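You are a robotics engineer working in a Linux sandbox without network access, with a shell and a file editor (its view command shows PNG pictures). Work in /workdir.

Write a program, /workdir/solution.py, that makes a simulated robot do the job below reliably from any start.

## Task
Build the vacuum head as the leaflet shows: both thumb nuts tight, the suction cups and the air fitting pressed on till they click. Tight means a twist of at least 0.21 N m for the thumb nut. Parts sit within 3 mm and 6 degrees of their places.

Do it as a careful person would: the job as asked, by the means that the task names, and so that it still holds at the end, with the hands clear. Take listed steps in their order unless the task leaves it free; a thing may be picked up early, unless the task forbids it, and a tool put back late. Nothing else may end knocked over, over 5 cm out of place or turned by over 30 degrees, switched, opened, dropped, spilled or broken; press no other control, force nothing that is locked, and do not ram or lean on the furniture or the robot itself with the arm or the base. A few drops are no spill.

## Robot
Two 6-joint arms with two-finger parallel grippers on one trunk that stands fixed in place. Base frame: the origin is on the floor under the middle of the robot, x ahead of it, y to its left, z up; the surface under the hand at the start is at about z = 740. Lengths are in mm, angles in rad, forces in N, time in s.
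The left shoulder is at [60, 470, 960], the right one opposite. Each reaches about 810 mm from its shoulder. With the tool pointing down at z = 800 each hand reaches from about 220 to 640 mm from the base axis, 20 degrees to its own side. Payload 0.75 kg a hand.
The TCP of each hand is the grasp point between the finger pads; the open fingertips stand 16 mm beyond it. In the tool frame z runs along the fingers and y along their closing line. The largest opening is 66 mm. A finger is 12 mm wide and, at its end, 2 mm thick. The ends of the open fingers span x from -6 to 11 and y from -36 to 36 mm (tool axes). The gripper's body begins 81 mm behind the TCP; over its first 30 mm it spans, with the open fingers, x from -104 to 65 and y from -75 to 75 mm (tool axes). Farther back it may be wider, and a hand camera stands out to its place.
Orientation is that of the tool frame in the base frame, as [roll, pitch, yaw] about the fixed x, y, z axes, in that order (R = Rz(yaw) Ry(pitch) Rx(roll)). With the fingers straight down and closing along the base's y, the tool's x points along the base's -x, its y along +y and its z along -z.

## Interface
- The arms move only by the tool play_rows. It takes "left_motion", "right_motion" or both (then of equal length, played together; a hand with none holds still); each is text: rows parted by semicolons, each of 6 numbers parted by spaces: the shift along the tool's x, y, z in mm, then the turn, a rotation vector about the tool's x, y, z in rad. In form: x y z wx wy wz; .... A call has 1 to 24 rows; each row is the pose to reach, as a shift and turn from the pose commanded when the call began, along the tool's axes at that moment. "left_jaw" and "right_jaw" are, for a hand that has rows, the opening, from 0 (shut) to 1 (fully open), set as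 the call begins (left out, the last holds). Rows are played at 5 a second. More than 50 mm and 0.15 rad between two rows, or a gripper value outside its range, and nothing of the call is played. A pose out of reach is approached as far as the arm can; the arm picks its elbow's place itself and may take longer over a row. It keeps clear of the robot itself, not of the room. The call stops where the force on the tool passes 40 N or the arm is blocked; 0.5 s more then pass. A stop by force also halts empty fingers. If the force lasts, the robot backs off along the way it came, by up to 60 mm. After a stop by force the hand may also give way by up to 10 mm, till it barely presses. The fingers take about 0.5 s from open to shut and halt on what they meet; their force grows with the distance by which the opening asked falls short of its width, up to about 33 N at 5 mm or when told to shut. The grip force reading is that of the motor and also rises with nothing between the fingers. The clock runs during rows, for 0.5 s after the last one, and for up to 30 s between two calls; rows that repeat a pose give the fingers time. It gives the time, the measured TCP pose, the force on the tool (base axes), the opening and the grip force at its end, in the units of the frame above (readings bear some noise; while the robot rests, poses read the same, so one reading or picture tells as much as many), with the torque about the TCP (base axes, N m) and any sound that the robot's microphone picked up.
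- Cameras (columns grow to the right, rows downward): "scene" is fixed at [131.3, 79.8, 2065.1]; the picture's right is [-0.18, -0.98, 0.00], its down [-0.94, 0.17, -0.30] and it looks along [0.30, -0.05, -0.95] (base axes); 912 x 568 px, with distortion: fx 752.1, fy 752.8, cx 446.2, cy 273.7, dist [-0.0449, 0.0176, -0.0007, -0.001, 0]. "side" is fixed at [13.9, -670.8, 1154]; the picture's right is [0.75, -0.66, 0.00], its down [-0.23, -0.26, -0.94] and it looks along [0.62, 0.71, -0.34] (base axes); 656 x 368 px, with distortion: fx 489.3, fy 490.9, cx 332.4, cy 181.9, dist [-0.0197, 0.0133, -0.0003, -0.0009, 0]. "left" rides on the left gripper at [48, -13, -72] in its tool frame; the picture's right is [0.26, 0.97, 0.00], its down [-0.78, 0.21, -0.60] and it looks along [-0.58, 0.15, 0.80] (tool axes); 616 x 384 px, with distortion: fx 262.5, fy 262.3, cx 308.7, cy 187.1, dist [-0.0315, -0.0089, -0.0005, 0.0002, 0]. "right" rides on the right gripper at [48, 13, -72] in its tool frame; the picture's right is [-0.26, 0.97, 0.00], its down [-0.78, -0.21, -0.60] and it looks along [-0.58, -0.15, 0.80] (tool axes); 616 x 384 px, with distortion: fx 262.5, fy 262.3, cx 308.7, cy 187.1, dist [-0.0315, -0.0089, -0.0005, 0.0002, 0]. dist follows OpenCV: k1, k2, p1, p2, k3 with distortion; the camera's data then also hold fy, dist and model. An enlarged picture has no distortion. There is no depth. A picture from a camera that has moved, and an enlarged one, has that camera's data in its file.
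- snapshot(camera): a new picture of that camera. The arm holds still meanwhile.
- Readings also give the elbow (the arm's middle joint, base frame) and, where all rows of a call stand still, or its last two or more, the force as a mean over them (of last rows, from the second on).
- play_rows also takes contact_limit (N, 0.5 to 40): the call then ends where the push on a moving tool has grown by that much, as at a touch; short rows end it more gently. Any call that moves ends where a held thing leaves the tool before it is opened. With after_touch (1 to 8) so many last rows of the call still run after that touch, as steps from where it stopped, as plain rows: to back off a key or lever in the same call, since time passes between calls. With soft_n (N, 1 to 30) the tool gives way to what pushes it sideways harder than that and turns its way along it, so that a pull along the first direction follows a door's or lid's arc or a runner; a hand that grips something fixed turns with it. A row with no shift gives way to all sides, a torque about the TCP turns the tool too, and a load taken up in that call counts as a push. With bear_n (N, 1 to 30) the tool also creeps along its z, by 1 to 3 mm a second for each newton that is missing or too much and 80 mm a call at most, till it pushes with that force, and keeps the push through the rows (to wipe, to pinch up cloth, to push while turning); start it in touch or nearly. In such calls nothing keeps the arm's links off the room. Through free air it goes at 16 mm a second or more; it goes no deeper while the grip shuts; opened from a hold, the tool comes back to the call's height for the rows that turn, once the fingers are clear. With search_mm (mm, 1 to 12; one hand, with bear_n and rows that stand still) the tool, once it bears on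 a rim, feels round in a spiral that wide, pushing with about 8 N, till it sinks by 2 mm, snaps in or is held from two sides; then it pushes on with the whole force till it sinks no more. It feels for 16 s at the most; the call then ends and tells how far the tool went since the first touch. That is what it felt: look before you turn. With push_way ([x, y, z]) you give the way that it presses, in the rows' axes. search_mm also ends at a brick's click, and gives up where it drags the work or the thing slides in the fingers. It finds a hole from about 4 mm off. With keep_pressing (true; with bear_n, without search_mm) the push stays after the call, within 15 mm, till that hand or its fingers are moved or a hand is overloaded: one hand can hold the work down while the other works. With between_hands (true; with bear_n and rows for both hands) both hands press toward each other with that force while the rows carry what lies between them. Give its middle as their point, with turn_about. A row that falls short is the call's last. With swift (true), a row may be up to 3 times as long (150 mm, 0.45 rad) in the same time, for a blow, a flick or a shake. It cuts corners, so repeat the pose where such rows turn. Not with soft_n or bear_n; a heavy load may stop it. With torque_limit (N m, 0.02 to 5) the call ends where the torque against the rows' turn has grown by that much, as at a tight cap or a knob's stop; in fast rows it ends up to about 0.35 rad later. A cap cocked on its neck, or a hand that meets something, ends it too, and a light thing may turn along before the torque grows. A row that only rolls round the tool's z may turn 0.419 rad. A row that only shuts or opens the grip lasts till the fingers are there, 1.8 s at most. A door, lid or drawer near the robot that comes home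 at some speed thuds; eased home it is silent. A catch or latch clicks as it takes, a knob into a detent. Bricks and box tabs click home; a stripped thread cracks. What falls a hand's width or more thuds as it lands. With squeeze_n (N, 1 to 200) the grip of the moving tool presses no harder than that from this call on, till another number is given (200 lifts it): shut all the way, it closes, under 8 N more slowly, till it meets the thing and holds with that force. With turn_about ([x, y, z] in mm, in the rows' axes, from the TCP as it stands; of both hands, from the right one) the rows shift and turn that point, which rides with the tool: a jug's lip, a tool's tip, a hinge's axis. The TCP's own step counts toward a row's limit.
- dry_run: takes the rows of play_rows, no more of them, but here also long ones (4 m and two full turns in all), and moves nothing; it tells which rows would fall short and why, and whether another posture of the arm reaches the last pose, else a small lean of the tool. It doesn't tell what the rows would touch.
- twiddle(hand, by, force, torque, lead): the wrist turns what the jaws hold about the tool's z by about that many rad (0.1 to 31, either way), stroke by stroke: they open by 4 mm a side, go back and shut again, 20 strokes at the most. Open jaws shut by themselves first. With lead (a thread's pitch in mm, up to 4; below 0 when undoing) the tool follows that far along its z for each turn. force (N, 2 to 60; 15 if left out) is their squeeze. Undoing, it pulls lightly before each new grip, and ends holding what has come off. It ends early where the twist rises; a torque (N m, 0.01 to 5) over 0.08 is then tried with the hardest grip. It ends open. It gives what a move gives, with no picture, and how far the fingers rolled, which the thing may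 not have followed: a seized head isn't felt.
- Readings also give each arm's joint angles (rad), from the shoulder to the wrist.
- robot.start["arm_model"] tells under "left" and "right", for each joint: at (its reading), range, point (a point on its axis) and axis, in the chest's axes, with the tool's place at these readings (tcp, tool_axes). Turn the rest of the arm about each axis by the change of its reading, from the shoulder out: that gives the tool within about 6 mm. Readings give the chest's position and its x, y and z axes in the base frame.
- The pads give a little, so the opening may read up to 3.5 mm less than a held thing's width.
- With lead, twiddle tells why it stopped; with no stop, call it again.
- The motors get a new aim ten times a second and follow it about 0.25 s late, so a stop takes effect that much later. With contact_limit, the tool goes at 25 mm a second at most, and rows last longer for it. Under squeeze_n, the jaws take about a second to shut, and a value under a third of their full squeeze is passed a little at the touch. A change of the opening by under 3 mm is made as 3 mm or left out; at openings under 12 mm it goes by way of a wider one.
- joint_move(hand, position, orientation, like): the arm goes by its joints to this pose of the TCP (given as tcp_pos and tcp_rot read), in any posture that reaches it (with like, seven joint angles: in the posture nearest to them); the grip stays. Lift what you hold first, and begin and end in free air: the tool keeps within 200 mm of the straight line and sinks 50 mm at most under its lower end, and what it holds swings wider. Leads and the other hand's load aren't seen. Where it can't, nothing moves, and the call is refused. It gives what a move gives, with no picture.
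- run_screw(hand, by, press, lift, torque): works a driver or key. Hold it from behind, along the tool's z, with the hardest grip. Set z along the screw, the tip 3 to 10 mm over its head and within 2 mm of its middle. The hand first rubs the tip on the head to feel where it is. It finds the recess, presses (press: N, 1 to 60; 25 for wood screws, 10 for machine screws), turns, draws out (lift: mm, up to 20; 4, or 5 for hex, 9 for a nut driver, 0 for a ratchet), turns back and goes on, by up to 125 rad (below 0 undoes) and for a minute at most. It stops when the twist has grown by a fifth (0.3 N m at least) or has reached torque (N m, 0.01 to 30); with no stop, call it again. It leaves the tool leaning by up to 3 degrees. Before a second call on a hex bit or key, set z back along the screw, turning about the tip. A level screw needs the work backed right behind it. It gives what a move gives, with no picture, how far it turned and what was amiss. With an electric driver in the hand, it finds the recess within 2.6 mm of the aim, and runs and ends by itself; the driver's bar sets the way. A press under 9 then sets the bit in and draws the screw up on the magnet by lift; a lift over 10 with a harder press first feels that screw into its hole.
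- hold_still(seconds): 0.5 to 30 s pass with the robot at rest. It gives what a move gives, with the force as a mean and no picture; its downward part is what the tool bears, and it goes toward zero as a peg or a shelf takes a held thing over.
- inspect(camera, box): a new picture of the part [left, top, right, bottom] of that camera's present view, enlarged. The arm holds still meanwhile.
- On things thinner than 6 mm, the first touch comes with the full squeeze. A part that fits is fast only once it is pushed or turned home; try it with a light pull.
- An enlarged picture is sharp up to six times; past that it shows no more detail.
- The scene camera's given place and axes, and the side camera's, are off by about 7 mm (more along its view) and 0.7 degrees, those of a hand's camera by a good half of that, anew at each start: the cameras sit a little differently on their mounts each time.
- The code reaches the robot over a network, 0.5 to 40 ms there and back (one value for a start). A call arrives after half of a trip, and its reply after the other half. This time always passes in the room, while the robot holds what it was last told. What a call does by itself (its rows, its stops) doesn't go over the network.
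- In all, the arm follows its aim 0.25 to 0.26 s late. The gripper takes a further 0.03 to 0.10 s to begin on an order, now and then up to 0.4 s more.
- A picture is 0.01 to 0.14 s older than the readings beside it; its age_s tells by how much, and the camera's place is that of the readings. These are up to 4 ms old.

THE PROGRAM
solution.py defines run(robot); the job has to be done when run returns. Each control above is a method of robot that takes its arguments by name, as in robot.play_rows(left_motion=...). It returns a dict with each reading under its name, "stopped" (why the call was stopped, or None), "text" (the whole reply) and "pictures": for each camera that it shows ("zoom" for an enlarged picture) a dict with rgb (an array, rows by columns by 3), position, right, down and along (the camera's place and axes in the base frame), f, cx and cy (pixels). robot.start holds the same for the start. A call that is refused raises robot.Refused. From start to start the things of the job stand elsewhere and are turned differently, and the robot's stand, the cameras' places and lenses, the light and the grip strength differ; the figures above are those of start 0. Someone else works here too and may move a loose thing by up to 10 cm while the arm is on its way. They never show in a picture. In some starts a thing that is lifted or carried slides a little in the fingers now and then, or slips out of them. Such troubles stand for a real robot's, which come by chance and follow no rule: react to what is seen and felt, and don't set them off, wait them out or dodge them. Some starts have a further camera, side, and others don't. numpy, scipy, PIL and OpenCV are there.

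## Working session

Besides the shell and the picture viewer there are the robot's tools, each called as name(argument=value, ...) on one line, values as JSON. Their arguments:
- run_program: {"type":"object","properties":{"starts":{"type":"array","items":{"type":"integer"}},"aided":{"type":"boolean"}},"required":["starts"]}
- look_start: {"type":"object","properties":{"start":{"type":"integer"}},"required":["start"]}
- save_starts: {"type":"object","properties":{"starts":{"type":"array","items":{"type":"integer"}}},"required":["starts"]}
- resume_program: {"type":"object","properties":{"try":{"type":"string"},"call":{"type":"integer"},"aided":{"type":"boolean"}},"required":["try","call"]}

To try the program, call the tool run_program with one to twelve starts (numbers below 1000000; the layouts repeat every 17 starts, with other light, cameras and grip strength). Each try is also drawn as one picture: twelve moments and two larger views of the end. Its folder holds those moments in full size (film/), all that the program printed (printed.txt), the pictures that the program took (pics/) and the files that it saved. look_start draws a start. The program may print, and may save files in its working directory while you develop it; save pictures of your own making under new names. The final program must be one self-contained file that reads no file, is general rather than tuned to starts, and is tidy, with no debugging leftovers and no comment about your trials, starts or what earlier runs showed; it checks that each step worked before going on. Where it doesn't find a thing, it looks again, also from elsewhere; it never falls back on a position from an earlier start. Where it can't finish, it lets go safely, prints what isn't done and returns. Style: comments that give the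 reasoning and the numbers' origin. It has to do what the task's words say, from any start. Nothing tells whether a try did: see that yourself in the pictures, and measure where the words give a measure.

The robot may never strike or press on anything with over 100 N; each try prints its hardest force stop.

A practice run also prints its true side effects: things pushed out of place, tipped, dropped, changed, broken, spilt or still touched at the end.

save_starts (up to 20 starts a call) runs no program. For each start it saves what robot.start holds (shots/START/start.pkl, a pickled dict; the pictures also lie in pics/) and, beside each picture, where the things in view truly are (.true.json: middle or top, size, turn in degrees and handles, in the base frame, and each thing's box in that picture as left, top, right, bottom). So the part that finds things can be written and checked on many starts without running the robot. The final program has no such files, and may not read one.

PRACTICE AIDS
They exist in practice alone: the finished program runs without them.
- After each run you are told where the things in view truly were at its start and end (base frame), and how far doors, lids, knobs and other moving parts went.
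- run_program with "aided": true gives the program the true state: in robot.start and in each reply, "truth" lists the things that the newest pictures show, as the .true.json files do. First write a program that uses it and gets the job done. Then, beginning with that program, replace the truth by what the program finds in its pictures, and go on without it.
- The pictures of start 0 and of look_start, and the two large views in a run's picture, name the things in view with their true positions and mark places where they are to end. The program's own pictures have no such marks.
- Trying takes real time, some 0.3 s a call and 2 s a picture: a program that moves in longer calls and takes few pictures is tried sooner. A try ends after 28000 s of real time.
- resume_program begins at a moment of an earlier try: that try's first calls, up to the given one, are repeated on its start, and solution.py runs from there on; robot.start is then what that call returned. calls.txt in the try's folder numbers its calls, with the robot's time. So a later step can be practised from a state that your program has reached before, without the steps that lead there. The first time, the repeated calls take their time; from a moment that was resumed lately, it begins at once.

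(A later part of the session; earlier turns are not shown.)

```bash
cd /workdir/dev; cat c_fit.py d_find.py
```

```text
# ---------------------------------------------------------------- fitting shapes to a picture

class Thing:
    """Something with a pose: a part, a finger, a camera."""

    def __init__(self, kind, T, shape=None):
        self.kind, self.pose, self.shape = kind, T, shape or SHAPES.get(kind)
        self.expected = self.matched = 0  # edge points that the last picture should show, and did

    @property
    def place(self):
        return self.pose[:3, 3]

    @property
    def support(self):
        return self.matched / max(1, self.expected)


def spread(shift, turn_degrees):
    """Six standard deviations from a shift and a turn, each one number or three."""
    return np.r_[np.broadcast_to(shift, 3), np.broadcast_to(turn_degrees, 3) * DEG]


class Tie:
    """What is known before the picture: `thing` lies at `offset` from `base` (None: the base frame),
    within `sigma` in the axes of `base`."""

    def __init__(self, thing, base, sigma, offset=None):
        self.thing, self.base, self.sigma = thing, base, sigma
        if offset is None:
            offset = inverse(base.pose) @ thing.pose if base else thing.pose.copy()
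        self.offset = offset


class Edges:
    """The edge points of the things that a camera should see, and the edges that its picture has near them."""

    def __init__(self, picture, camera, things, screens, spacing):
        self.picture, self.camera, self.things = picture, camera, things
        eye = camera.place
        parts = []
        for i, thing in enumerate(things):
            step = spacing * max(norm(apply(thing.pose, thing.shape.middle) - eye) - 20, 40) / picture.f
            points, tangents, numbers = thing.shape.edges(apply(inverse(thing.pose), eye), step)
            parts.append((points, tangents, numbers + 1000 * i, np.full(len(points), i)))
        self.points, self.tangents, self.curve, self.owner = (np.concatenate(p) for p in zip(*parts))
        self.project()
        self.keep(picture.inside(self.pixels, 4) & (self.depth > 20))
        hidden = np.zeros(len(self.points), bool)
        for thing, grow in [(t, -0.25) for t in things] + [(t, 0.6) for t in screens]:
            back = inverse(thing.pose)
            hidden |= thing.shape.hides(apply(back, self.world), apply(back, eye), grow)
        self.keep(~hidden)
        # Two edges side by side within 2.5 px blur into one that belongs to neither.
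        a, b = cKDTree(self.pixels).query_pairs(2.5, output_type="ndarray").T
        offset = self.pixels[a] - self.pixels[b]
        across = np.abs((offset * self.normals[a]).sum(1))
        twin = (self.curve[a] != self.curve[b]) & (np.abs((self.normals[a] * self.normals[b]).sum(1)) > 0.9) & (across > 0.5)
        self.keep(~np.isin(np.arange(len(self.points)), np.r_[a[twin], b[twin]]))

    def keep(self, chosen):
        for name in ("points", "tangents", "curve", "owner", "world", "pixels", "normals", "depth"):
            setattr(self, name, getattr(self, name)[chosen])

    def project(self):
        poses = np.array([t.pose for t in self.things])[self.owner]
        self.world = np.einsum("nij,nj->ni", poses[:, :3, :3], self.points) + poses[:, :3, 3]
        back = inverse(self.camera.pose)
        seen = apply(back, self.world)
        self.depth, self.pixels = seen[:, 2], self.picture.project(seen)
        ahead = self.picture.project(apply(back, self.world + 0.01 * np.einsum("nij,nj->ni", poses[:, :3, :3], self.tangents)))
        along = (ahead - self.pixels) / (np.linalg.norm(ahead - self.pixels, axis=1, keepdims=True) + 1e-9)
        self.normals = np.c_[-along[:, 1], along[:, 0]]

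    def search(self, reach):
        """Across each edge point, find the colour step that is both strong and near."""
        t = np.arange(-reach - 3, reach + 3.01, 0.5)
        across = self.pixels[:, None] + t[:, None] * self.normals[:, None]
        along = np.c_[self.normals[:, 1], -self.normals[:, 0]][:, None]
        profile = sum(cv2.remap(self.picture.rgb, (across + s * along).astype(np.float32), None, cv2.INTER_LINEAR,
                                borderMode=cv2.BORDER_REPLICATE) for s in (-1.2, 0, 1.2)) / 3
        slope = np.linalg.norm(gaussian_filter1d(profile, 1.6, axis=1, order=1), axis=2) * 2
        strength = slope / (gaussian_filter1d(profile.mean(2), 3, axis=1) + 60)
        peak = (slope > np.roll(slope, 1, 1)) & (slope >= np.roll(slope, -1, 1)) & (np.abs(t) <= reach)
        score = np.where(peak & (slope > 4), np.sqrt(strength) * np.exp(-(t / reach) ** 2), 0)
        rows, best = np.arange(len(score)), score.argmax(1)
        before, at, after = (slope[rows, np.clip(best + k, 0, len(t) - 1)] for k in (-1, 0, 1))
        fine = t[best] + 0.25 * (before - after) / np.minimum(before - 2 * at + after, -1e-6)
        self.found = self.pixels + fine[:, None] * self.normals
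        self.trust = np.where(score.max(1) > 0, np.clip(strength[rows, best] / 0.08, 0.1, 1), 0)

    def misses(self):
        return ((self.found - self.pixels) * self.normals).sum(1)


def pixel_rows(picture, camera, world, normals, origins):
    """How far image points move along `normals` for a nudge of their thing, and for a nudge of the camera."""
    seen = apply(inverse(camera.pose), world)
    scaled = normals * np.diag(picture.K)[:2]
    pull = np.c_[scaled, -(scaled * seen[:, :2]).sum(1) / seen[:, 2]] / seen[:, 2:] @ camera.pose[:3, :3].T
    return np.c_[pull, np.cross(world - origins, pull)], -np.c_[pull, np.cross(world - camera.place, pull)]


def adjust(picture, camera, ties, owners, world, normals, misses, weights):
    """One Gauss-Newton step on the poses of all tied things. Returns their covariance."""
    free = list(dict.fromkeys(tie.thing for tie in ties))
    at = {thing: slice(6 * i, 6 * i + 6) for i, thing in enumerate(free)}
    rows = np.zeros((len(world), 6 * len(free)))
    for thing, mine in owners:
        own, cameras = pixel_rows(picture, camera, world[mine], normals[mine], thing.place)
        for part, values in ((thing, own), (camera, cameras)):
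            if part in at:
                rows[mine, at[part]] = values
    matrix, side = rows.T @ (rows * weights[:, None]), rows.T @ (weights * misses)
    for tie in ties:
        frame = tie.base.pose if tie.base else np.eye(4)
        scale = np.kron(np.eye(2), frame[:3, :3].T) / tie.sigma[:, None]
        block = np.zeros((6, 6 * len(free)))
        block[:, at[tie.thing]] = scale
        if tie.base in at:
            carry = np.eye(6)
            carry[:3, 3:] = -skew(tie.thing.place - tie.base.place)
            block[:, at[tie.base]] = -scale @ carry
        matrix += block.T @ block
        side += block.T @ scale @ difference(frame @ tie.offset, tie.thing.pose)
    covariance = np.linalg.inv(matrix)
    step = covariance @ side
    for thing in free:
        thing.pose = nudged(thing.pose, step[at[thing]])
        thing.doubt = np.sqrt(np.diag(covariance)[at[thing]])


def fit_edges(picture, camera, things, ties, screens=(), reaches=(6, 4, 2.5, 2)):
    """Move the tied poses till the things' edges lie on the picture's, searching ever closer (px)."""
    for thing in things:
        thing.expected = thing.matched = 0
    for reach in reaches:
        edges = Edges(picture, camera, things, screens, 2.5)
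        if len(edges.points) < 10:
            return None
        edges.search(reach)
        owners = [(thing, edges.owner == i) for i, thing in enumerate(things)]
        for _ in range(3):
            # Neighbouring points share their errors (0.5 px of blur, 0.1 mm of shape), hence the factor 2.
            sigma = np.hypot(0.5, 0.1 * picture.f / edges.depth)
            misses = edges.misses()
            weights = edges.trust / (1 + (misses / np.maximum(sigma, 0.3 * reach)) ** 2) ** 2 / (2 * sigma) ** 2
            adjust(picture, camera, ties, owners, edges.world, edges.normals, misses, weights)
            edges.project()
    good = (edges.trust > 0) & (np.abs(edges.misses()) < 2 * sigma)
    for thing, mine in owners:
        thing.expected, thing.matched = int(mine.sum()), int(good[mine].sum())
    return edges


def hunt(picture, camera, things, screens, pivot, turns, shifts):
    """Try every turn about `pivot` with every shift, and return the displacement of the things that
    lays most of their edges on edges of the same direction in the picture."""
    edges = Edges(picture, camera, things, screens, 2.5)
    if len(edges.points) < 20:
        return np.eye(4)
    edges.keep(np.unique(np.linspace(0, len(edges.points) - 1, 250).astype(int)))
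    blur = max(1.1, 0.6 * picture.f / np.median(edges.depth))  # so that steps of 1.5 mm miss nothing
    smooth = cv2.GaussianBlur(picture.rgb, (0, 0), blur)
    down, right = np.gradient(np.log(np.maximum(smooth, 0) + 60), axis=(0, 1))
    total = np.sqrt((down ** 2 + right ** 2).sum(2)) + 1e-6
    strength = np.tanh(total * blur / 0.04) * (total / cv2.dilate(total, np.ones((2 * int(blur) + 3,) * 2))) ** 2
    maps = np.array([strength * (np.linalg.norm(right * math.cos(a) + down * math.sin(a), axis=2) / total) ** 6
                     for a in np.arange(12) * math.pi / 12])
    maps[:, silhouettes(picture, camera.pose, screens) > 0] = 0.25
    maps = np.pad(maps, ((0, 0), (1, 1), (1, 1)), constant_values=0.25)
    direction = np.round(np.arctan2(edges.normals[:, 1], edges.normals[:, 0]) * 12 / math.pi).astype(int) % 12
    back, best = inverse(camera.pose), (-1, None)
    for turn in turns:
        seen = apply(back, (edges.world - pivot) @ rot(turn).T + pivot) + (shifts @ back[:3, :3].T)[:, None]
        pixels = np.clip(picture.project(seen) + 1.5, 0, (picture.width + 1, picture.height + 1)).astype(int)
        scores = maps[direction, pixels[..., 1], pixels[..., 0]].mean(1) - 0.003 * np.linalg.norm(shifts, axis=1) - 0.1 * norm(turn)
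        if scores.max() > best[0]:
            best = scores.max(), pose(pivot + shifts[scores.argmax()], rot(turn)) @ pose(-pivot)
    return best[1]


# ---------------------------------------------------------------- finding things by colour

def colour_maps(picture, camera_pose):
    """For each colour of the parts, a mask of the picture. Colours are taken against the bench's own,
    which cancels the light and the camera's cast; the limits lie midway between the parts' colours."""
    x, y = np.meshgrid(np.arange(250, 650, 8.0), np.arange(-450, 450, 8.0))
    seen = apply(inverse(camera_pose), np.c_[x.ravel(), y.ravel(), np.full(x.size, TABLE_Z)])
    pixels = picture.project(seen)
    pixels = pixels[picture.inside(pixels) & (seen[:, 2] > 20)].astype(int)
    smooth = cv2.GaussianBlur(np.clip(picture.rgb, 0, 255), (0, 0), 0.8) + 10
    samples = smooth[pixels[:, 1], pixels[:, 0]] if len(pixels) > 50 else smooth[::8, ::8].reshape(-1, 3)
    samples = samples[samples.mean(1) > 0.6 * np.percentile(samples.mean(1), 75)]  # not the black fingers
    warmth = samples[:, 0] / samples[:, 2]
    bench = np.median(samples[warmth >= np.percentile(warmth, 30)], 0)  # nor the white and grey parts
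    level = np.log(smooth / bench)
    r, b, v = level[..., 0] - level[..., 1], level[..., 2] - level[..., 1], level[..., 1]
    neutral = (b - r > 0.13) & (b - r < 0.7) & (b > 0.03)
    return {"bench": (np.abs(r) < 0.1) & (np.abs(b - r) <= 0.13) & (v > -1.0),
            "green": (r < -0.1) & (b < -0.15),
            "blue": b - r >= 0.7,
            "red": (r > 0.22) & (b > -0.15),
            "brass": (r > 0.03) & (b < -0.2),
            "orange": (r > 0.2) & (b < -0.15) & (b > -2.2 * r),
            "pale": neutral & (v > -0.75),
            "grey": neutral & (v > -1.1) & (v < 0.25),
            "dark": (v < -0.3) & (b - r > 0.03) & (b - r < 0.7)}


def draw(image, picture, to_camera, shape, value, origin=(0, 0)):
    """Fill the shape's silhouette."""
    for corners, _ in shape.solids:
        seen = apply(to_camera, corners)
        if seen[:, 2].min() > 5:
            pixels = np.clip(picture.project(seen) - origin, -2e4, 2e4)
            cv2.fillConvexPoly(image, cv2.convexHull(np.round(pixels * 16).astype(np.int32)), value, cv2.LINE_8, 4)


def silhouettes(picture, camera_pose, things):
    """For each pixel, the number (from 1) of the thing that it shows. Of two, the higher one is in front."""
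    labels = np.zeros((picture.height, picture.width), np.uint8)
    for i in np.argsort([apply(t.pose, t.shape.middle)[2] for t in things]):
        draw(labels, picture, inverse(camera_pose) @ things[i].pose, things[i].shape, int(i) + 1)
    return labels


def shift_scores(labels, number, colour, blind, reach):
    """How well one silhouette, shifted by up to `reach` px, is filled with its colour and rimmed by
    another: 1 at best. Returns the scores and the silhouette's middle, or None if too little shows."""
    inner = (labels == number) & ~blind
    rim = (cv2.dilate(inner.astype(np.uint8), np.ones((9, 9), np.uint8)) > 0) & (labels == 0) & ~blind
    if inner.sum() < 25 or rim.sum() < 25:
        return None
    x, y, w, h = cv2.boundingRect((inner | rim).astype(np.uint8))
    template = (inner / inner.sum() - rim / rim.sum())[y:y + h, x:x + w].astype(np.float32)
    evidence = np.pad(np.where(blind, 0.5, colour).astype(np.float32), reach, constant_values=0.5)
    scores = cv2.matchTemplate(evidence[y:y + h + 2 * reach, x:x + w + 2 * reach], template, cv2.TM_CCORR)
    return scores, np.argwhere(inner).mean(0)[::-1]


def align_roughly(picture, camera, things, screens, ties, turn_degrees):
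    """Turn the camera, by up to so many degrees, till the silhouettes meet their colours, then fit all
    tied poses to where each is found. Returns each thing's score; those out of view have none."""
    colours = colour_maps(picture, camera.pose)
    labels = silhouettes(picture, camera.pose, things)
    blind = silhouettes(picture, camera.pose, screens) > 0 if screens else np.zeros(labels.shape, bool)
    reach = int(1.8 * picture.f * turn_degrees * DEG) + 14
    steps = np.arange(-turn_degrees, turn_degrees + 0.01, 0.75) * DEG
    turns = np.stack(np.meshgrid(steps, steps, steps), -1).reshape(-1, 3)
    total, views = -0.3 * np.linalg.norm(turns, axis=1) / DEG / max(turn_degrees, 3), {}
    for number, thing in enumerate(things, 1):
        found = thing.shape.colour and shift_scores(labels, number, colours[thing.shape.colour], blind, reach)
        if found:
            scores, middle = found
            ray = picture.rays(middle)
            depth = max(40, apply(inverse(camera.pose) @ thing.pose, thing.shape.middle)[2])
            slack = int(min(14, 3 + 7 * picture.f / depth))  # the camera's place is off by some 7 mm as well
            shifts = np.clip(np.round(picture.project((ray + np.cross(turns, ray)) * 100) - middle), -reach, reach).astype(int) + reach
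            eased = 0.7 * cv2.dilate(scores, np.ones((2 * slack + 1,) * 2)) + 0.3 * cv2.dilate(scores, np.ones((5, 5)))
            total = total + np.maximum(eased[shifts[:, 1], shifts[:, 0]], 0.2)
            views[thing] = scores, middle, depth, slack, shifts
    result, sightings = {}, []
    for thing, (scores, middle, depth, slack, shifts) in views.items():
        low = np.maximum(shifts[total.argmax()] - slack, 0)
        _, result[thing], _, peak = cv2.minMaxLoc(scores[low[1]:low[1] + 2 * slack + 1, low[0]:low[0] + 2 * slack + 1])
        if result[thing] > 0.35:
            point = apply(inverse(thing.pose) @ camera.pose, picture.rays(middle) * depth)
            sightings.append((thing, point, middle + low + peak - reach, 1.5 + 0.02 * thing.shape.radius * picture.f / depth))
    for _ in range(4 if sightings else 0):
        world = np.repeat([apply(thing.pose, point) for thing, point, _, _ in sightings], 2, 0)
        misses = (np.array([s[2] for s in sightings]) - picture.project(apply(inverse(camera.pose), world[::2]))).ravel()
        owners = [(s[0], np.arange(len(world)) // 2 == i) for i, s in enumerate(sightings)]
        adjust(picture, camera, ties, owners, world, np.tile(np.eye(2), (len(sightings), 1)), misses,
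               np.repeat([s[3] ** -2.0 for s in sightings], 2))
    return result


# The part of the bench where things are looked for: all that the arms reach, and 10 cm more.
SEARCH_X, SEARCH_Y, CELL = (200, 790), (-560, 560), 2.0


def from_above(picture, camera_pose, mask, z, unseen=0.0):
    """A mask of the picture laid out on the level plane at height z; rows run along y, columns along x."""
    x, y = np.meshgrid(np.arange(*SEARCH_X, CELL), np.arange(*SEARCH_Y, CELL))
    seen = apply(inverse(camera_pose), np.stack([x, y, np.full(x.shape, z)], -1))
    pixels = np.where(seen[..., 2:] > 20, picture.project(seen), -9).astype(np.float32)
    return cv2.remap(mask.astype(np.float32), pixels, None, cv2.INTER_LINEAR, borderValue=unseen)


def footprint(outlines, half, grow=0):
    """Convex outlines filled, in cells, and grown by so many of them."""
    image = np.zeros((2 * half + 1,) * 2, np.uint8)
    for points in outlines:
        cv2.fillConvexPoly(image, cv2.convexHull(np.round((points / CELL + half) * 16).astype(np.int32)), 1, cv2.LINE_8, 4)
    return cv2.dilate(image, cv2.getStructuringElement(cv2.MORPH_ELLIPSE, (2 * grow + 1,) * 2)).astype(np.float32)


def find_on_bench(picture, camera_pose, own, bench, solids, near, yaws, count):
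    """The likeliest places of some solids, as (score, pose): their silhouette, as the camera would see it at `near`,
    filled by the mask `own` and with `bench` all round it. The leaflet's drawings have paper round them and so don't count."""
    z = np.mean(solids[0][:, 2])
    own, bench = (from_above(picture, camera_pose, mask, TABLE_Z + z, unseen) for mask, unseen in ((own, 0.3), (bench, 0.5)))
    slant = (near[:2] - camera_pose[:2, 3]) / (camera_pose[2, 3] - TABLE_Z - z)
    radius = np.hypot(*np.vstack(solids)[:, :2].T).max()
    best, best_yaw = np.full(own.shape, -9, np.float32), np.zeros(own.shape)
    for yaw in yaws if radius > 20 else yaws[:1]:
        outlines = [(corners @ rot((0, 0, yaw)).T)[:, :2] + (corners[:, 2:] - z) * slant for corners in solids]
        half = int(np.abs(np.vstack(outlines)).max() / CELL) + 9
        inner, close, far = (footprint(outlines, half, grow) for grow in (0, 2, 7))
        ring = (far - close) / (far - close).sum()
        score = cv2.filter2D(own, -1, inner / inner.sum() - ring) * cv2.filter2D(bench, -1, ring)
        best_yaw[score > best] = yaw
        best = np.maximum(best, score)
    found = []
    for _ in range(count):
        _, score, _, (column, row) = cv2.minMaxLoc(best)
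        found.append((score, flat_pose(SEARCH_X[0] + column * CELL, SEARCH_Y[0] + row * CELL, TABLE_Z, best_yaw[row, column])))
        cv2.circle(best, (column, row), int(min(1.6 * radius, 90) / CELL), -9, -1)
    return found
```

```bash
cd /workdir/dev; cat e_arm.py
```

```text
# ---------------------------------------------------------------- the arms

JOINTS = [0, 1, 3, 4, 5, 6]  # waist, shoulder, elbow, forearm, wrist, roll; the readings' third entry is idle
FULL_OPENING = 66.0
# A joint rests this far past its command under the arm's weight, and trails it by its play
# in the direction of its last move (rad). Both are first guesses, refined after every free move.
SAG = np.array([0, 0.020, 0.009, 0, 0.005, 0])
PLAY = np.array([0.004, 0.013, 0.007, 0.003, 0.003, 0.005])
STIFFNESS = np.array([43, 265, 227, 10.4, 37, 10.4]) * 1000  # N mm per rad of command beyond the play
READING_ERROR = np.array([0.7, 0.5, 0.8, 2.5, 2.0, 2.0]) * DEG  # typical, of each joint
STRAIGHT_ELBOW = 0.197  # the elbow's reading with the arm stretched


class Trouble(Exception):
    """A step did not work. `lost` is the part, if any, that isn't where it was believed to be."""

    def __init__(self, text, lost=None):
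        super().__init__(text)
        self.lost = lost


def downward(heading, lean=0.0):
    """The tool pointing down with its camera looking along `heading`, the tip leaning that way by `lean`."""
    return rot((0, 0, heading)) @ rot((0, -lean, 0)) @ np.diag([-1.0, 1.0, -1.0])


def between(A, B, share):
    return nudged(A, share * difference(B, A))


class Arm:
    """Moves the tool to true poses: it allows for what the readings miss, which the pictures
    tell, and for the joints' sag and play, which the readings tell."""

    def __init__(self, robot, side):
        self.robot, self.side = robot, side
        model, chest = robot.start["arm_model"][side], np.array(robot.start["chest position"])
        self.home, self.limits = np.array(model["at"])[JOINTS], np.array(model["range"])[JOINTS]
        self.points, self.axes = np.array(model["point"])[JOINTS] + chest, np.array(model["axis"])[JOINTS]
        self.axes /= np.linalg.norm(self.axes, axis=1, keepdims=True)
        self.home_pose = pose(model["tcp"] + chest, Rotation.from_matrix(np.array(model["tool_axes"]).T).as_matrix())
        self.shoulder = self.points[1]
        self.offsets, self.shift = np.zeros(6), np.zeros(3)  # true less read: joint angles, then what remains
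        self.seen_at = None  # the joint angles at the last picture that bore these out
        self.slack = np.c_[-SAG, PLAY]  # command less reading = slack @ (1, way), for each joint
        self.slack_doubt = np.tile(np.diag([0.008, 0.003]) ** 2, (6, 1, 1))
        self.way = np.zeros(6)  # each joint's last direction
        self.held, self.clicks = None, 0
        self.read(robot.start)
        self.aim = self.q + self.slack[:, 0]  # the commanded joint angles, from which rows count
        self.mount = inverse(self.tool) @ Picture(robot.start["pictures"][side]).pose

    def forward(self, q):
        """The tool's pose at these joint angles, and its Jacobian."""
        T, axes, points = np.eye(4), np.zeros((6, 3)), np.zeros((6, 3))
        for i in range(6):
            axes[i], points[i] = T[:3, :3] @ self.axes[i], apply(T, self.points[i])
            turn = rot(self.axes[i] * (q[i] - self.home[i]))
            T = T @ pose(self.points[i] - turn @ self.points[i], turn)
        T = T @ self.home_pose
        return T, np.c_[np.cross(axes, T[:3, 3] - points), axes].T

    def backward(self, T, q):
        """The joint angles near q for a pose; None if it is out of reach."""
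        for _ in range(25):
            now, jacobian = self.forward(q)
            step = np.linalg.lstsq(jacobian, difference(T, now), rcond=1e-7)[0]
            q = q + step / max(1, np.abs(step).max() / 0.3)
            q[2] = max(q[2], STRAIGHT_ELBOW + 0.05)
            if np.abs(step).max() < 1e-4:
                return q
        return None

    def true_pose(self, q):
        return shifted(self.forward(q + self.offsets)[0], *self.shift)

    def joints_for(self, T, near=None, bend=0.25):
        """The readings at which the tool truly has this pose, with the elbow bent by at least `bend`
        and every joint a fifth of that off its stops. Plans ask for more of it than the moves that carry them out."""
        wrist = apply(T, (0, 0, -200)) - self.shoulder
        if norm(wrist) > 625:
            return None
        if near is None:
            waist = math.atan2(wrist[1], wrist[0])
            near = np.array([waist, 0.5, 1.2, 0, 1.2, wrap(waist - math.atan2(-T[0, 1], T[1, 1]))])
        q = self.backward(shifted(T, *-self.shift), near + self.offsets)
        if q is None or q[2] < STRAIGHT_ELBOW + bend or abs(q[3]) > 1.4:
            return None
        q = q - self.offsets
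        return q if ((q > self.limits[:, 0] + bend / 5) & (q < self.limits[:, 1] - bend / 5)).all() else None

    def read(self, reply):
        self.reply = reply
        angles = np.array(reply[self.side + "_joint angles"])[JOINTS]
        read = pose(reply[self.side + "_tcp_pos"], Rotation.from_euler("xyz", reply[self.side + "_tcp_rot"]).as_matrix())
        # The angles come in steps of 1.5 mrad, the pose with 0.3 mm of noise: their mean is better than either.
        from_pose = self.backward(read, angles)
        self.q = angles if from_pose is None else (angles + from_pose) / 2
        self.tool = self.true_pose(self.q)
        self.width, self.force = reply[self.side + "_width"], np.array(reply[self.side + "_force"])
        self.clicks += any(line.startswith("heard") and ("snap" in line or "click" in line)
                           for line in reply.get("text", "").splitlines())

    def correct(self, T):
        """A picture has shown that the tool is truly at T: share the error among its likely sources."""
        scale = np.r_[READING_ERROR, [3.0] * 3]
        for _ in range(3):
            sources = np.c_[self.forward(self.q + self.offsets)[1], np.eye(6)[:, :3]] * scale
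            step = scale * np.linalg.lstsq(sources, difference(T, self.tool), rcond=None)[0]
            self.offsets, self.shift = self.offsets + step[:6], self.shift + step[6:]
            self.tool = self.true_pose(self.q)
        self.seen_at = self.q

    def doubt(self):
        """How well the tool's true pose is known: it fades with the way gone since the last picture."""
        if self.seen_at is None:
            return spread(5, 3)
        gone = min(1.0, np.abs(self.q - self.seen_at) @ (2, 2, 1, 1, 1, 0.5))
        return spread(0.4 + 2.5 * gone, 0.15 + 0.5 * gone)

    def send(self, rows, **options):
        """Returns whether the rows ran to their end."""
        try:
            self.read(self.robot.play_rows(**{self.side + "_motion": rows}, **options))
        except self.robot.Refused as refusal:
            raise Trouble("the %s arm refused a move: %s" % (self.side, refusal))
        if self.reply["stopped"]:
            self.lose_aim()
        return not self.reply["stopped"]

    def play(self, aims, opening=None, free=True, **options):
        """Command a series of joint angles. In `free` air the outcome tells about sag and play."""
        before = self.q
        if opening is not None:
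            options[self.side + "_jaw"] = float(np.clip(opening / FULL_OPENING, 0, 1))
        for first in range(0, len(aims), 24):
            back = inverse(self.forward(self.aim)[0])
            rows = [difference(back @ self.forward(aim)[0], np.eye(4)) for aim in aims[first:first + 24]]
            text = "; ".join(" ".join("%.5f" % value for value in row) for row in rows)
            if not self.send(text, **options):
                return False
            self.aim = aims[first:first + 24][-1]
        if free:
            self.learn(self.q - before)
        return True

    def lose_aim(self):
        """After a stop or a call that steers by itself, the command lies somewhere near the reading."""
        self.aim, self.way, self.slack[:, 0] = self.q - SAG, np.zeros(6), -SAG
        self.slack_doubt[:, 0, 0] += 0.01 ** 2

    def learn(self, moved):
        """A Kalman step for each joint that slid, or should have: its command then lies at the play's edge."""
        self.slack_doubt[:, 0, 0] += (0.001 + 0.01 * min(0.6, np.abs(moved).sum())) ** 2
        for j in range(6):
            row = np.array([1, self.way[j]])
            surprise = self.aim[j] - self.q[j] - self.slack[j] @ row
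            if moved[j] * self.way[j] > 0.002 or surprise * self.way[j] > 0:
                gain = self.slack_doubt[j] @ row / (row @ self.slack_doubt[j] @ row + 0.003 ** 2)
                self.slack[j] += gain * surprise
                self.slack_doubt[j] -= np.outer(gain, row @ self.slack_doubt[j])
        self.slack[:, 1] = np.clip(self.slack[:, 1], 0.4 * PLAY, 2 * PLAY)
        # No joint sags 0.04 rad more than expected: beyond that it is the command that was misjudged.
        excess = self.slack[:, 0] - np.clip(self.slack[:, 0], -SAG - 0.04, -SAG + 0.04)
        self.aim, self.slack[:, 0] = self.aim - excess, self.slack[:, 0] - excess

    def follow(self, path, opening=None, free=True, **options):
        """Go through a series of readings, each joint's command leading by its play."""
        aims, last = [], self.q
        for q in path:
            self.way = np.where(np.abs(q - last) > 0.001, np.sign(q - last), self.way)
            last = np.where(np.abs(q - last) > 0.001, q, last)
            aims.append(q + self.slack[:, 0] + self.slack[:, 1] * self.way)
        return self.play(self.spaced(aims + aims[-1:]), opening, free, **options)

    def spaced(self, aims):
        """With commands put in between wherever two lie farther apart than rows may."""
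        out = []
        for last, aim in zip([self.aim] + aims, aims):
            gap = difference(self.forward(aim)[0], self.forward(last)[0])
            count = int(max(norm(gap[:3]) / 42, norm(gap[3:]) / 0.125)) + 1
            out += [last + (aim - last) * (i + 1) / count for i in range(count)]
        return out

    def line(self, start, q, goal, step):
        gap = difference(goal, start)
        count, path = int(max(norm(gap[:3]) / step, norm(gap[3:]) / 0.1)) + 1, []
        for i in range(count):
            q = self.joints_for(between(start, goal, (i + 1) / count), q, bend=0.1)
            if q is None:
                raise Trouble("the %s arm doesn't reach %s" % (self.side, goal[:3, 3].round()))
            path.append(q)
        return path

    def move(self, goal, step=15.0, opening=None, free=True, **options):
        """Along a straight line, `step` mm a row."""
        return self.follow(self.line(self.tool, self.q, goal, step), opening, free, **options)

    def swing(self, goal, opening=None):
        """By the joints, between two poses that are high enough; eased at both ends."""
        q = self.joints_for(goal, bend=0.1)
        if q is None:
            raise Trouble("the %s arm doesn't reach %s" % (self.side, goal[:3, 3].round()))
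        count = int(max(norm(goal[:3, 3] - self.tool[:3, 3]) / 22, np.abs(q - self.q).max() / 0.09)) + 2
        shares = (1 - np.cos(np.arange(1, count + 1) / count * math.pi)) / 2
        return self.follow([self.q + (q - self.q) * share for share in shares], opening)

    def inch(self, step, point, free=True, push=None):
        """Shift `point`, which rides with the tool, by a few millimetres and turn about the upright.
        The waist and the wrist have the least play, so they do the level part. The shoulder's play is
        14 mm of height: it moves only for more than a trifle, and is commanded `push` mm deeper."""
        jacobian = self.forward(self.q + self.offsets)[1]
        rows = np.vstack([jacobian[:3] - skew(point - self.tool[:3, 3]) @ jacobian[3:], jacobian[5]])
        turns_back = step[2] * self.way[1] > 0
        used, counts = ([0, 1, 4, 5], [0, 1, 2, 3]) if abs(step[2]) > (2 if turns_back else 0.8) or push is not None else ([0, 4, 5], [0, 1, 3])
        change = np.zeros(6)
        change[used] = np.linalg.solve(rows[np.ix_(counts, used)], step[counts])
        change[1] -= (push or 0) / rows[2, 1]
        active = np.abs(change) > (0.0005, 0, 0, 0, 0.0015, 0.003)
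        # On turning back only 3/4 of the play is crossed at once, as overshooting would cost another turn.
        crossed = np.where(change * self.way < 0, 0.75, 1.0)
        self.way = np.where(active, np.sign(change), self.way)
        aim = np.where(active, self.q + change + self.slack[:, 0] + self.slack[:, 1] * self.way * crossed, self.aim)
        aim[2], self.way[2] = self.q[2] + self.slack[2, 0], 0
        return self.play(self.spaced([aim]), free=free)

    def error(self, goal, point):
        """What `point` (tool frame) lacks in x, y and z, and the tool in its turn about the upright."""
        return np.r_[apply(goal, point) - apply(self.tool, point), difference(goal, self.tool)[5]]

    def settle(self, goal, point, across=1.0, height=2.0, turn=0.6 * DEG, tries=7, free=True):
        """Inch the tool till `point` (tool frame) lies where it does at `goal`."""
        for _ in range(tries):
            error = self.error(goal, point)
            if norm(error[:2]) < across and abs(error[2]) < height and abs(error[3]) < turn:
                return True
            self.inch(error, apply(self.tool, point), free)
        return False

    def sink(self, goal, point, contact=math.inf):
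        """Straight down to `goal` in steps of 1.5 mm, so that the tool keeps its place within a millimetre and
        presses only with some 6 N on what stops it. More than `contact` mm above the goal, a stall is
        taken for the shoulder's play. Returns whether it got there."""
        stalls = 0
        for _ in range(24):
            error = self.error(goal, point)
            if error[2] > -0.5 or stalls >= (3 if -error[2] < contact else 6):
                break
            self.inch(np.r_[error[:2], -1.5, error[3]], apply(self.tool, point), free=False, push=1.2 * stalls)
            stalls = stalls + 1 if self.error(goal, point)[2] - error[2] < 0.5 else 0
        return self.error(goal, point)[2] > -0.5

    def haul(self, goal):
        """Move against friction. Sideways the arm gives 10 mm for each newton, so what it trails is added on."""
        self.move(goal, step=6, free=False)
        q = self.line(self.tool, self.q, goal, 50)[-1]
        for _ in range(3):
            if self.reply["stopped"] or norm(goal[:2, 3] - self.tool[:2, 3]) < 3:
                break
            self.play(self.spaced([self.aim + (q - self.q) * share for share in (0.2, 0.4, 0.6, 0.8, 0.8)]), free=False)

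    def press(self, goal, point, newtons):
        """Command `goal` and, on top of it, what the joints will yield under a downward push at `point`
        (tool frame). So the push is upright, where a plainly deeper command would drag inward and tip the tool."""
        q = self.line(self.tool, self.q, goal, 50)[-1]
        T, jacobian = self.forward(q + self.offsets)
        force = -UP * newtons
        yields = jacobian.T @ np.r_[force, np.cross(T[:3, :3] @ point, force)] / STIFFNESS
        self.way = np.clip((q - self.q + yields) / 0.003, -1, 1)
        aim = q + yields + self.slack[:, 0] + self.slack[:, 1] * self.way
        return self.play(self.spaced([self.aim + (aim - self.aim) * share for share in (0.25, 0.5, 0.75, 1, 1)]), free=False)

    def relax(self):
        """Bring the command back to where the tool is, so that nothing springs when the fingers open."""
        middle, play = self.q + self.slack[:, 0], self.slack[:, 1]
        self.play(self.spaced([np.clip(self.aim, middle - 0.7 * play, middle + 0.7 * play)]), free=False)

    def jaws(self, opening, **options):
        self.play([self.aim] * 4, opening, free=False, **options)

    def roll(self, angle, step=0.4, **options):
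        """Turn the last joint alone. Returns whether the whole turn was made."""
        count = max(1, math.ceil(abs(angle) / step))
        text = "; ".join("0 0 0 0 0 %.4f" % (angle * min(1, (i + 1) / count)) for i in range(count + 1))
        self.way[5], self.aim = np.sign(angle), self.aim + np.eye(6)[5] * angle
        return self.send(text, **options)

    def twist(self):
        """The torque with which the tool screws in, N m."""
        return -float(np.array(self.reply[self.side + "_ft_torque"]) @ self.tool[:3, 2])

    def search(self, width, newtons):
        """The robot's own spiral search, pressing straight down."""
        self.send("; ".join(["0 0 0 0 0 0"] * 5), bear_n=newtons, search_mm=width, push_way=list(self.tool[:3, :3].T @ -UP))
        self.lose_aim()
```

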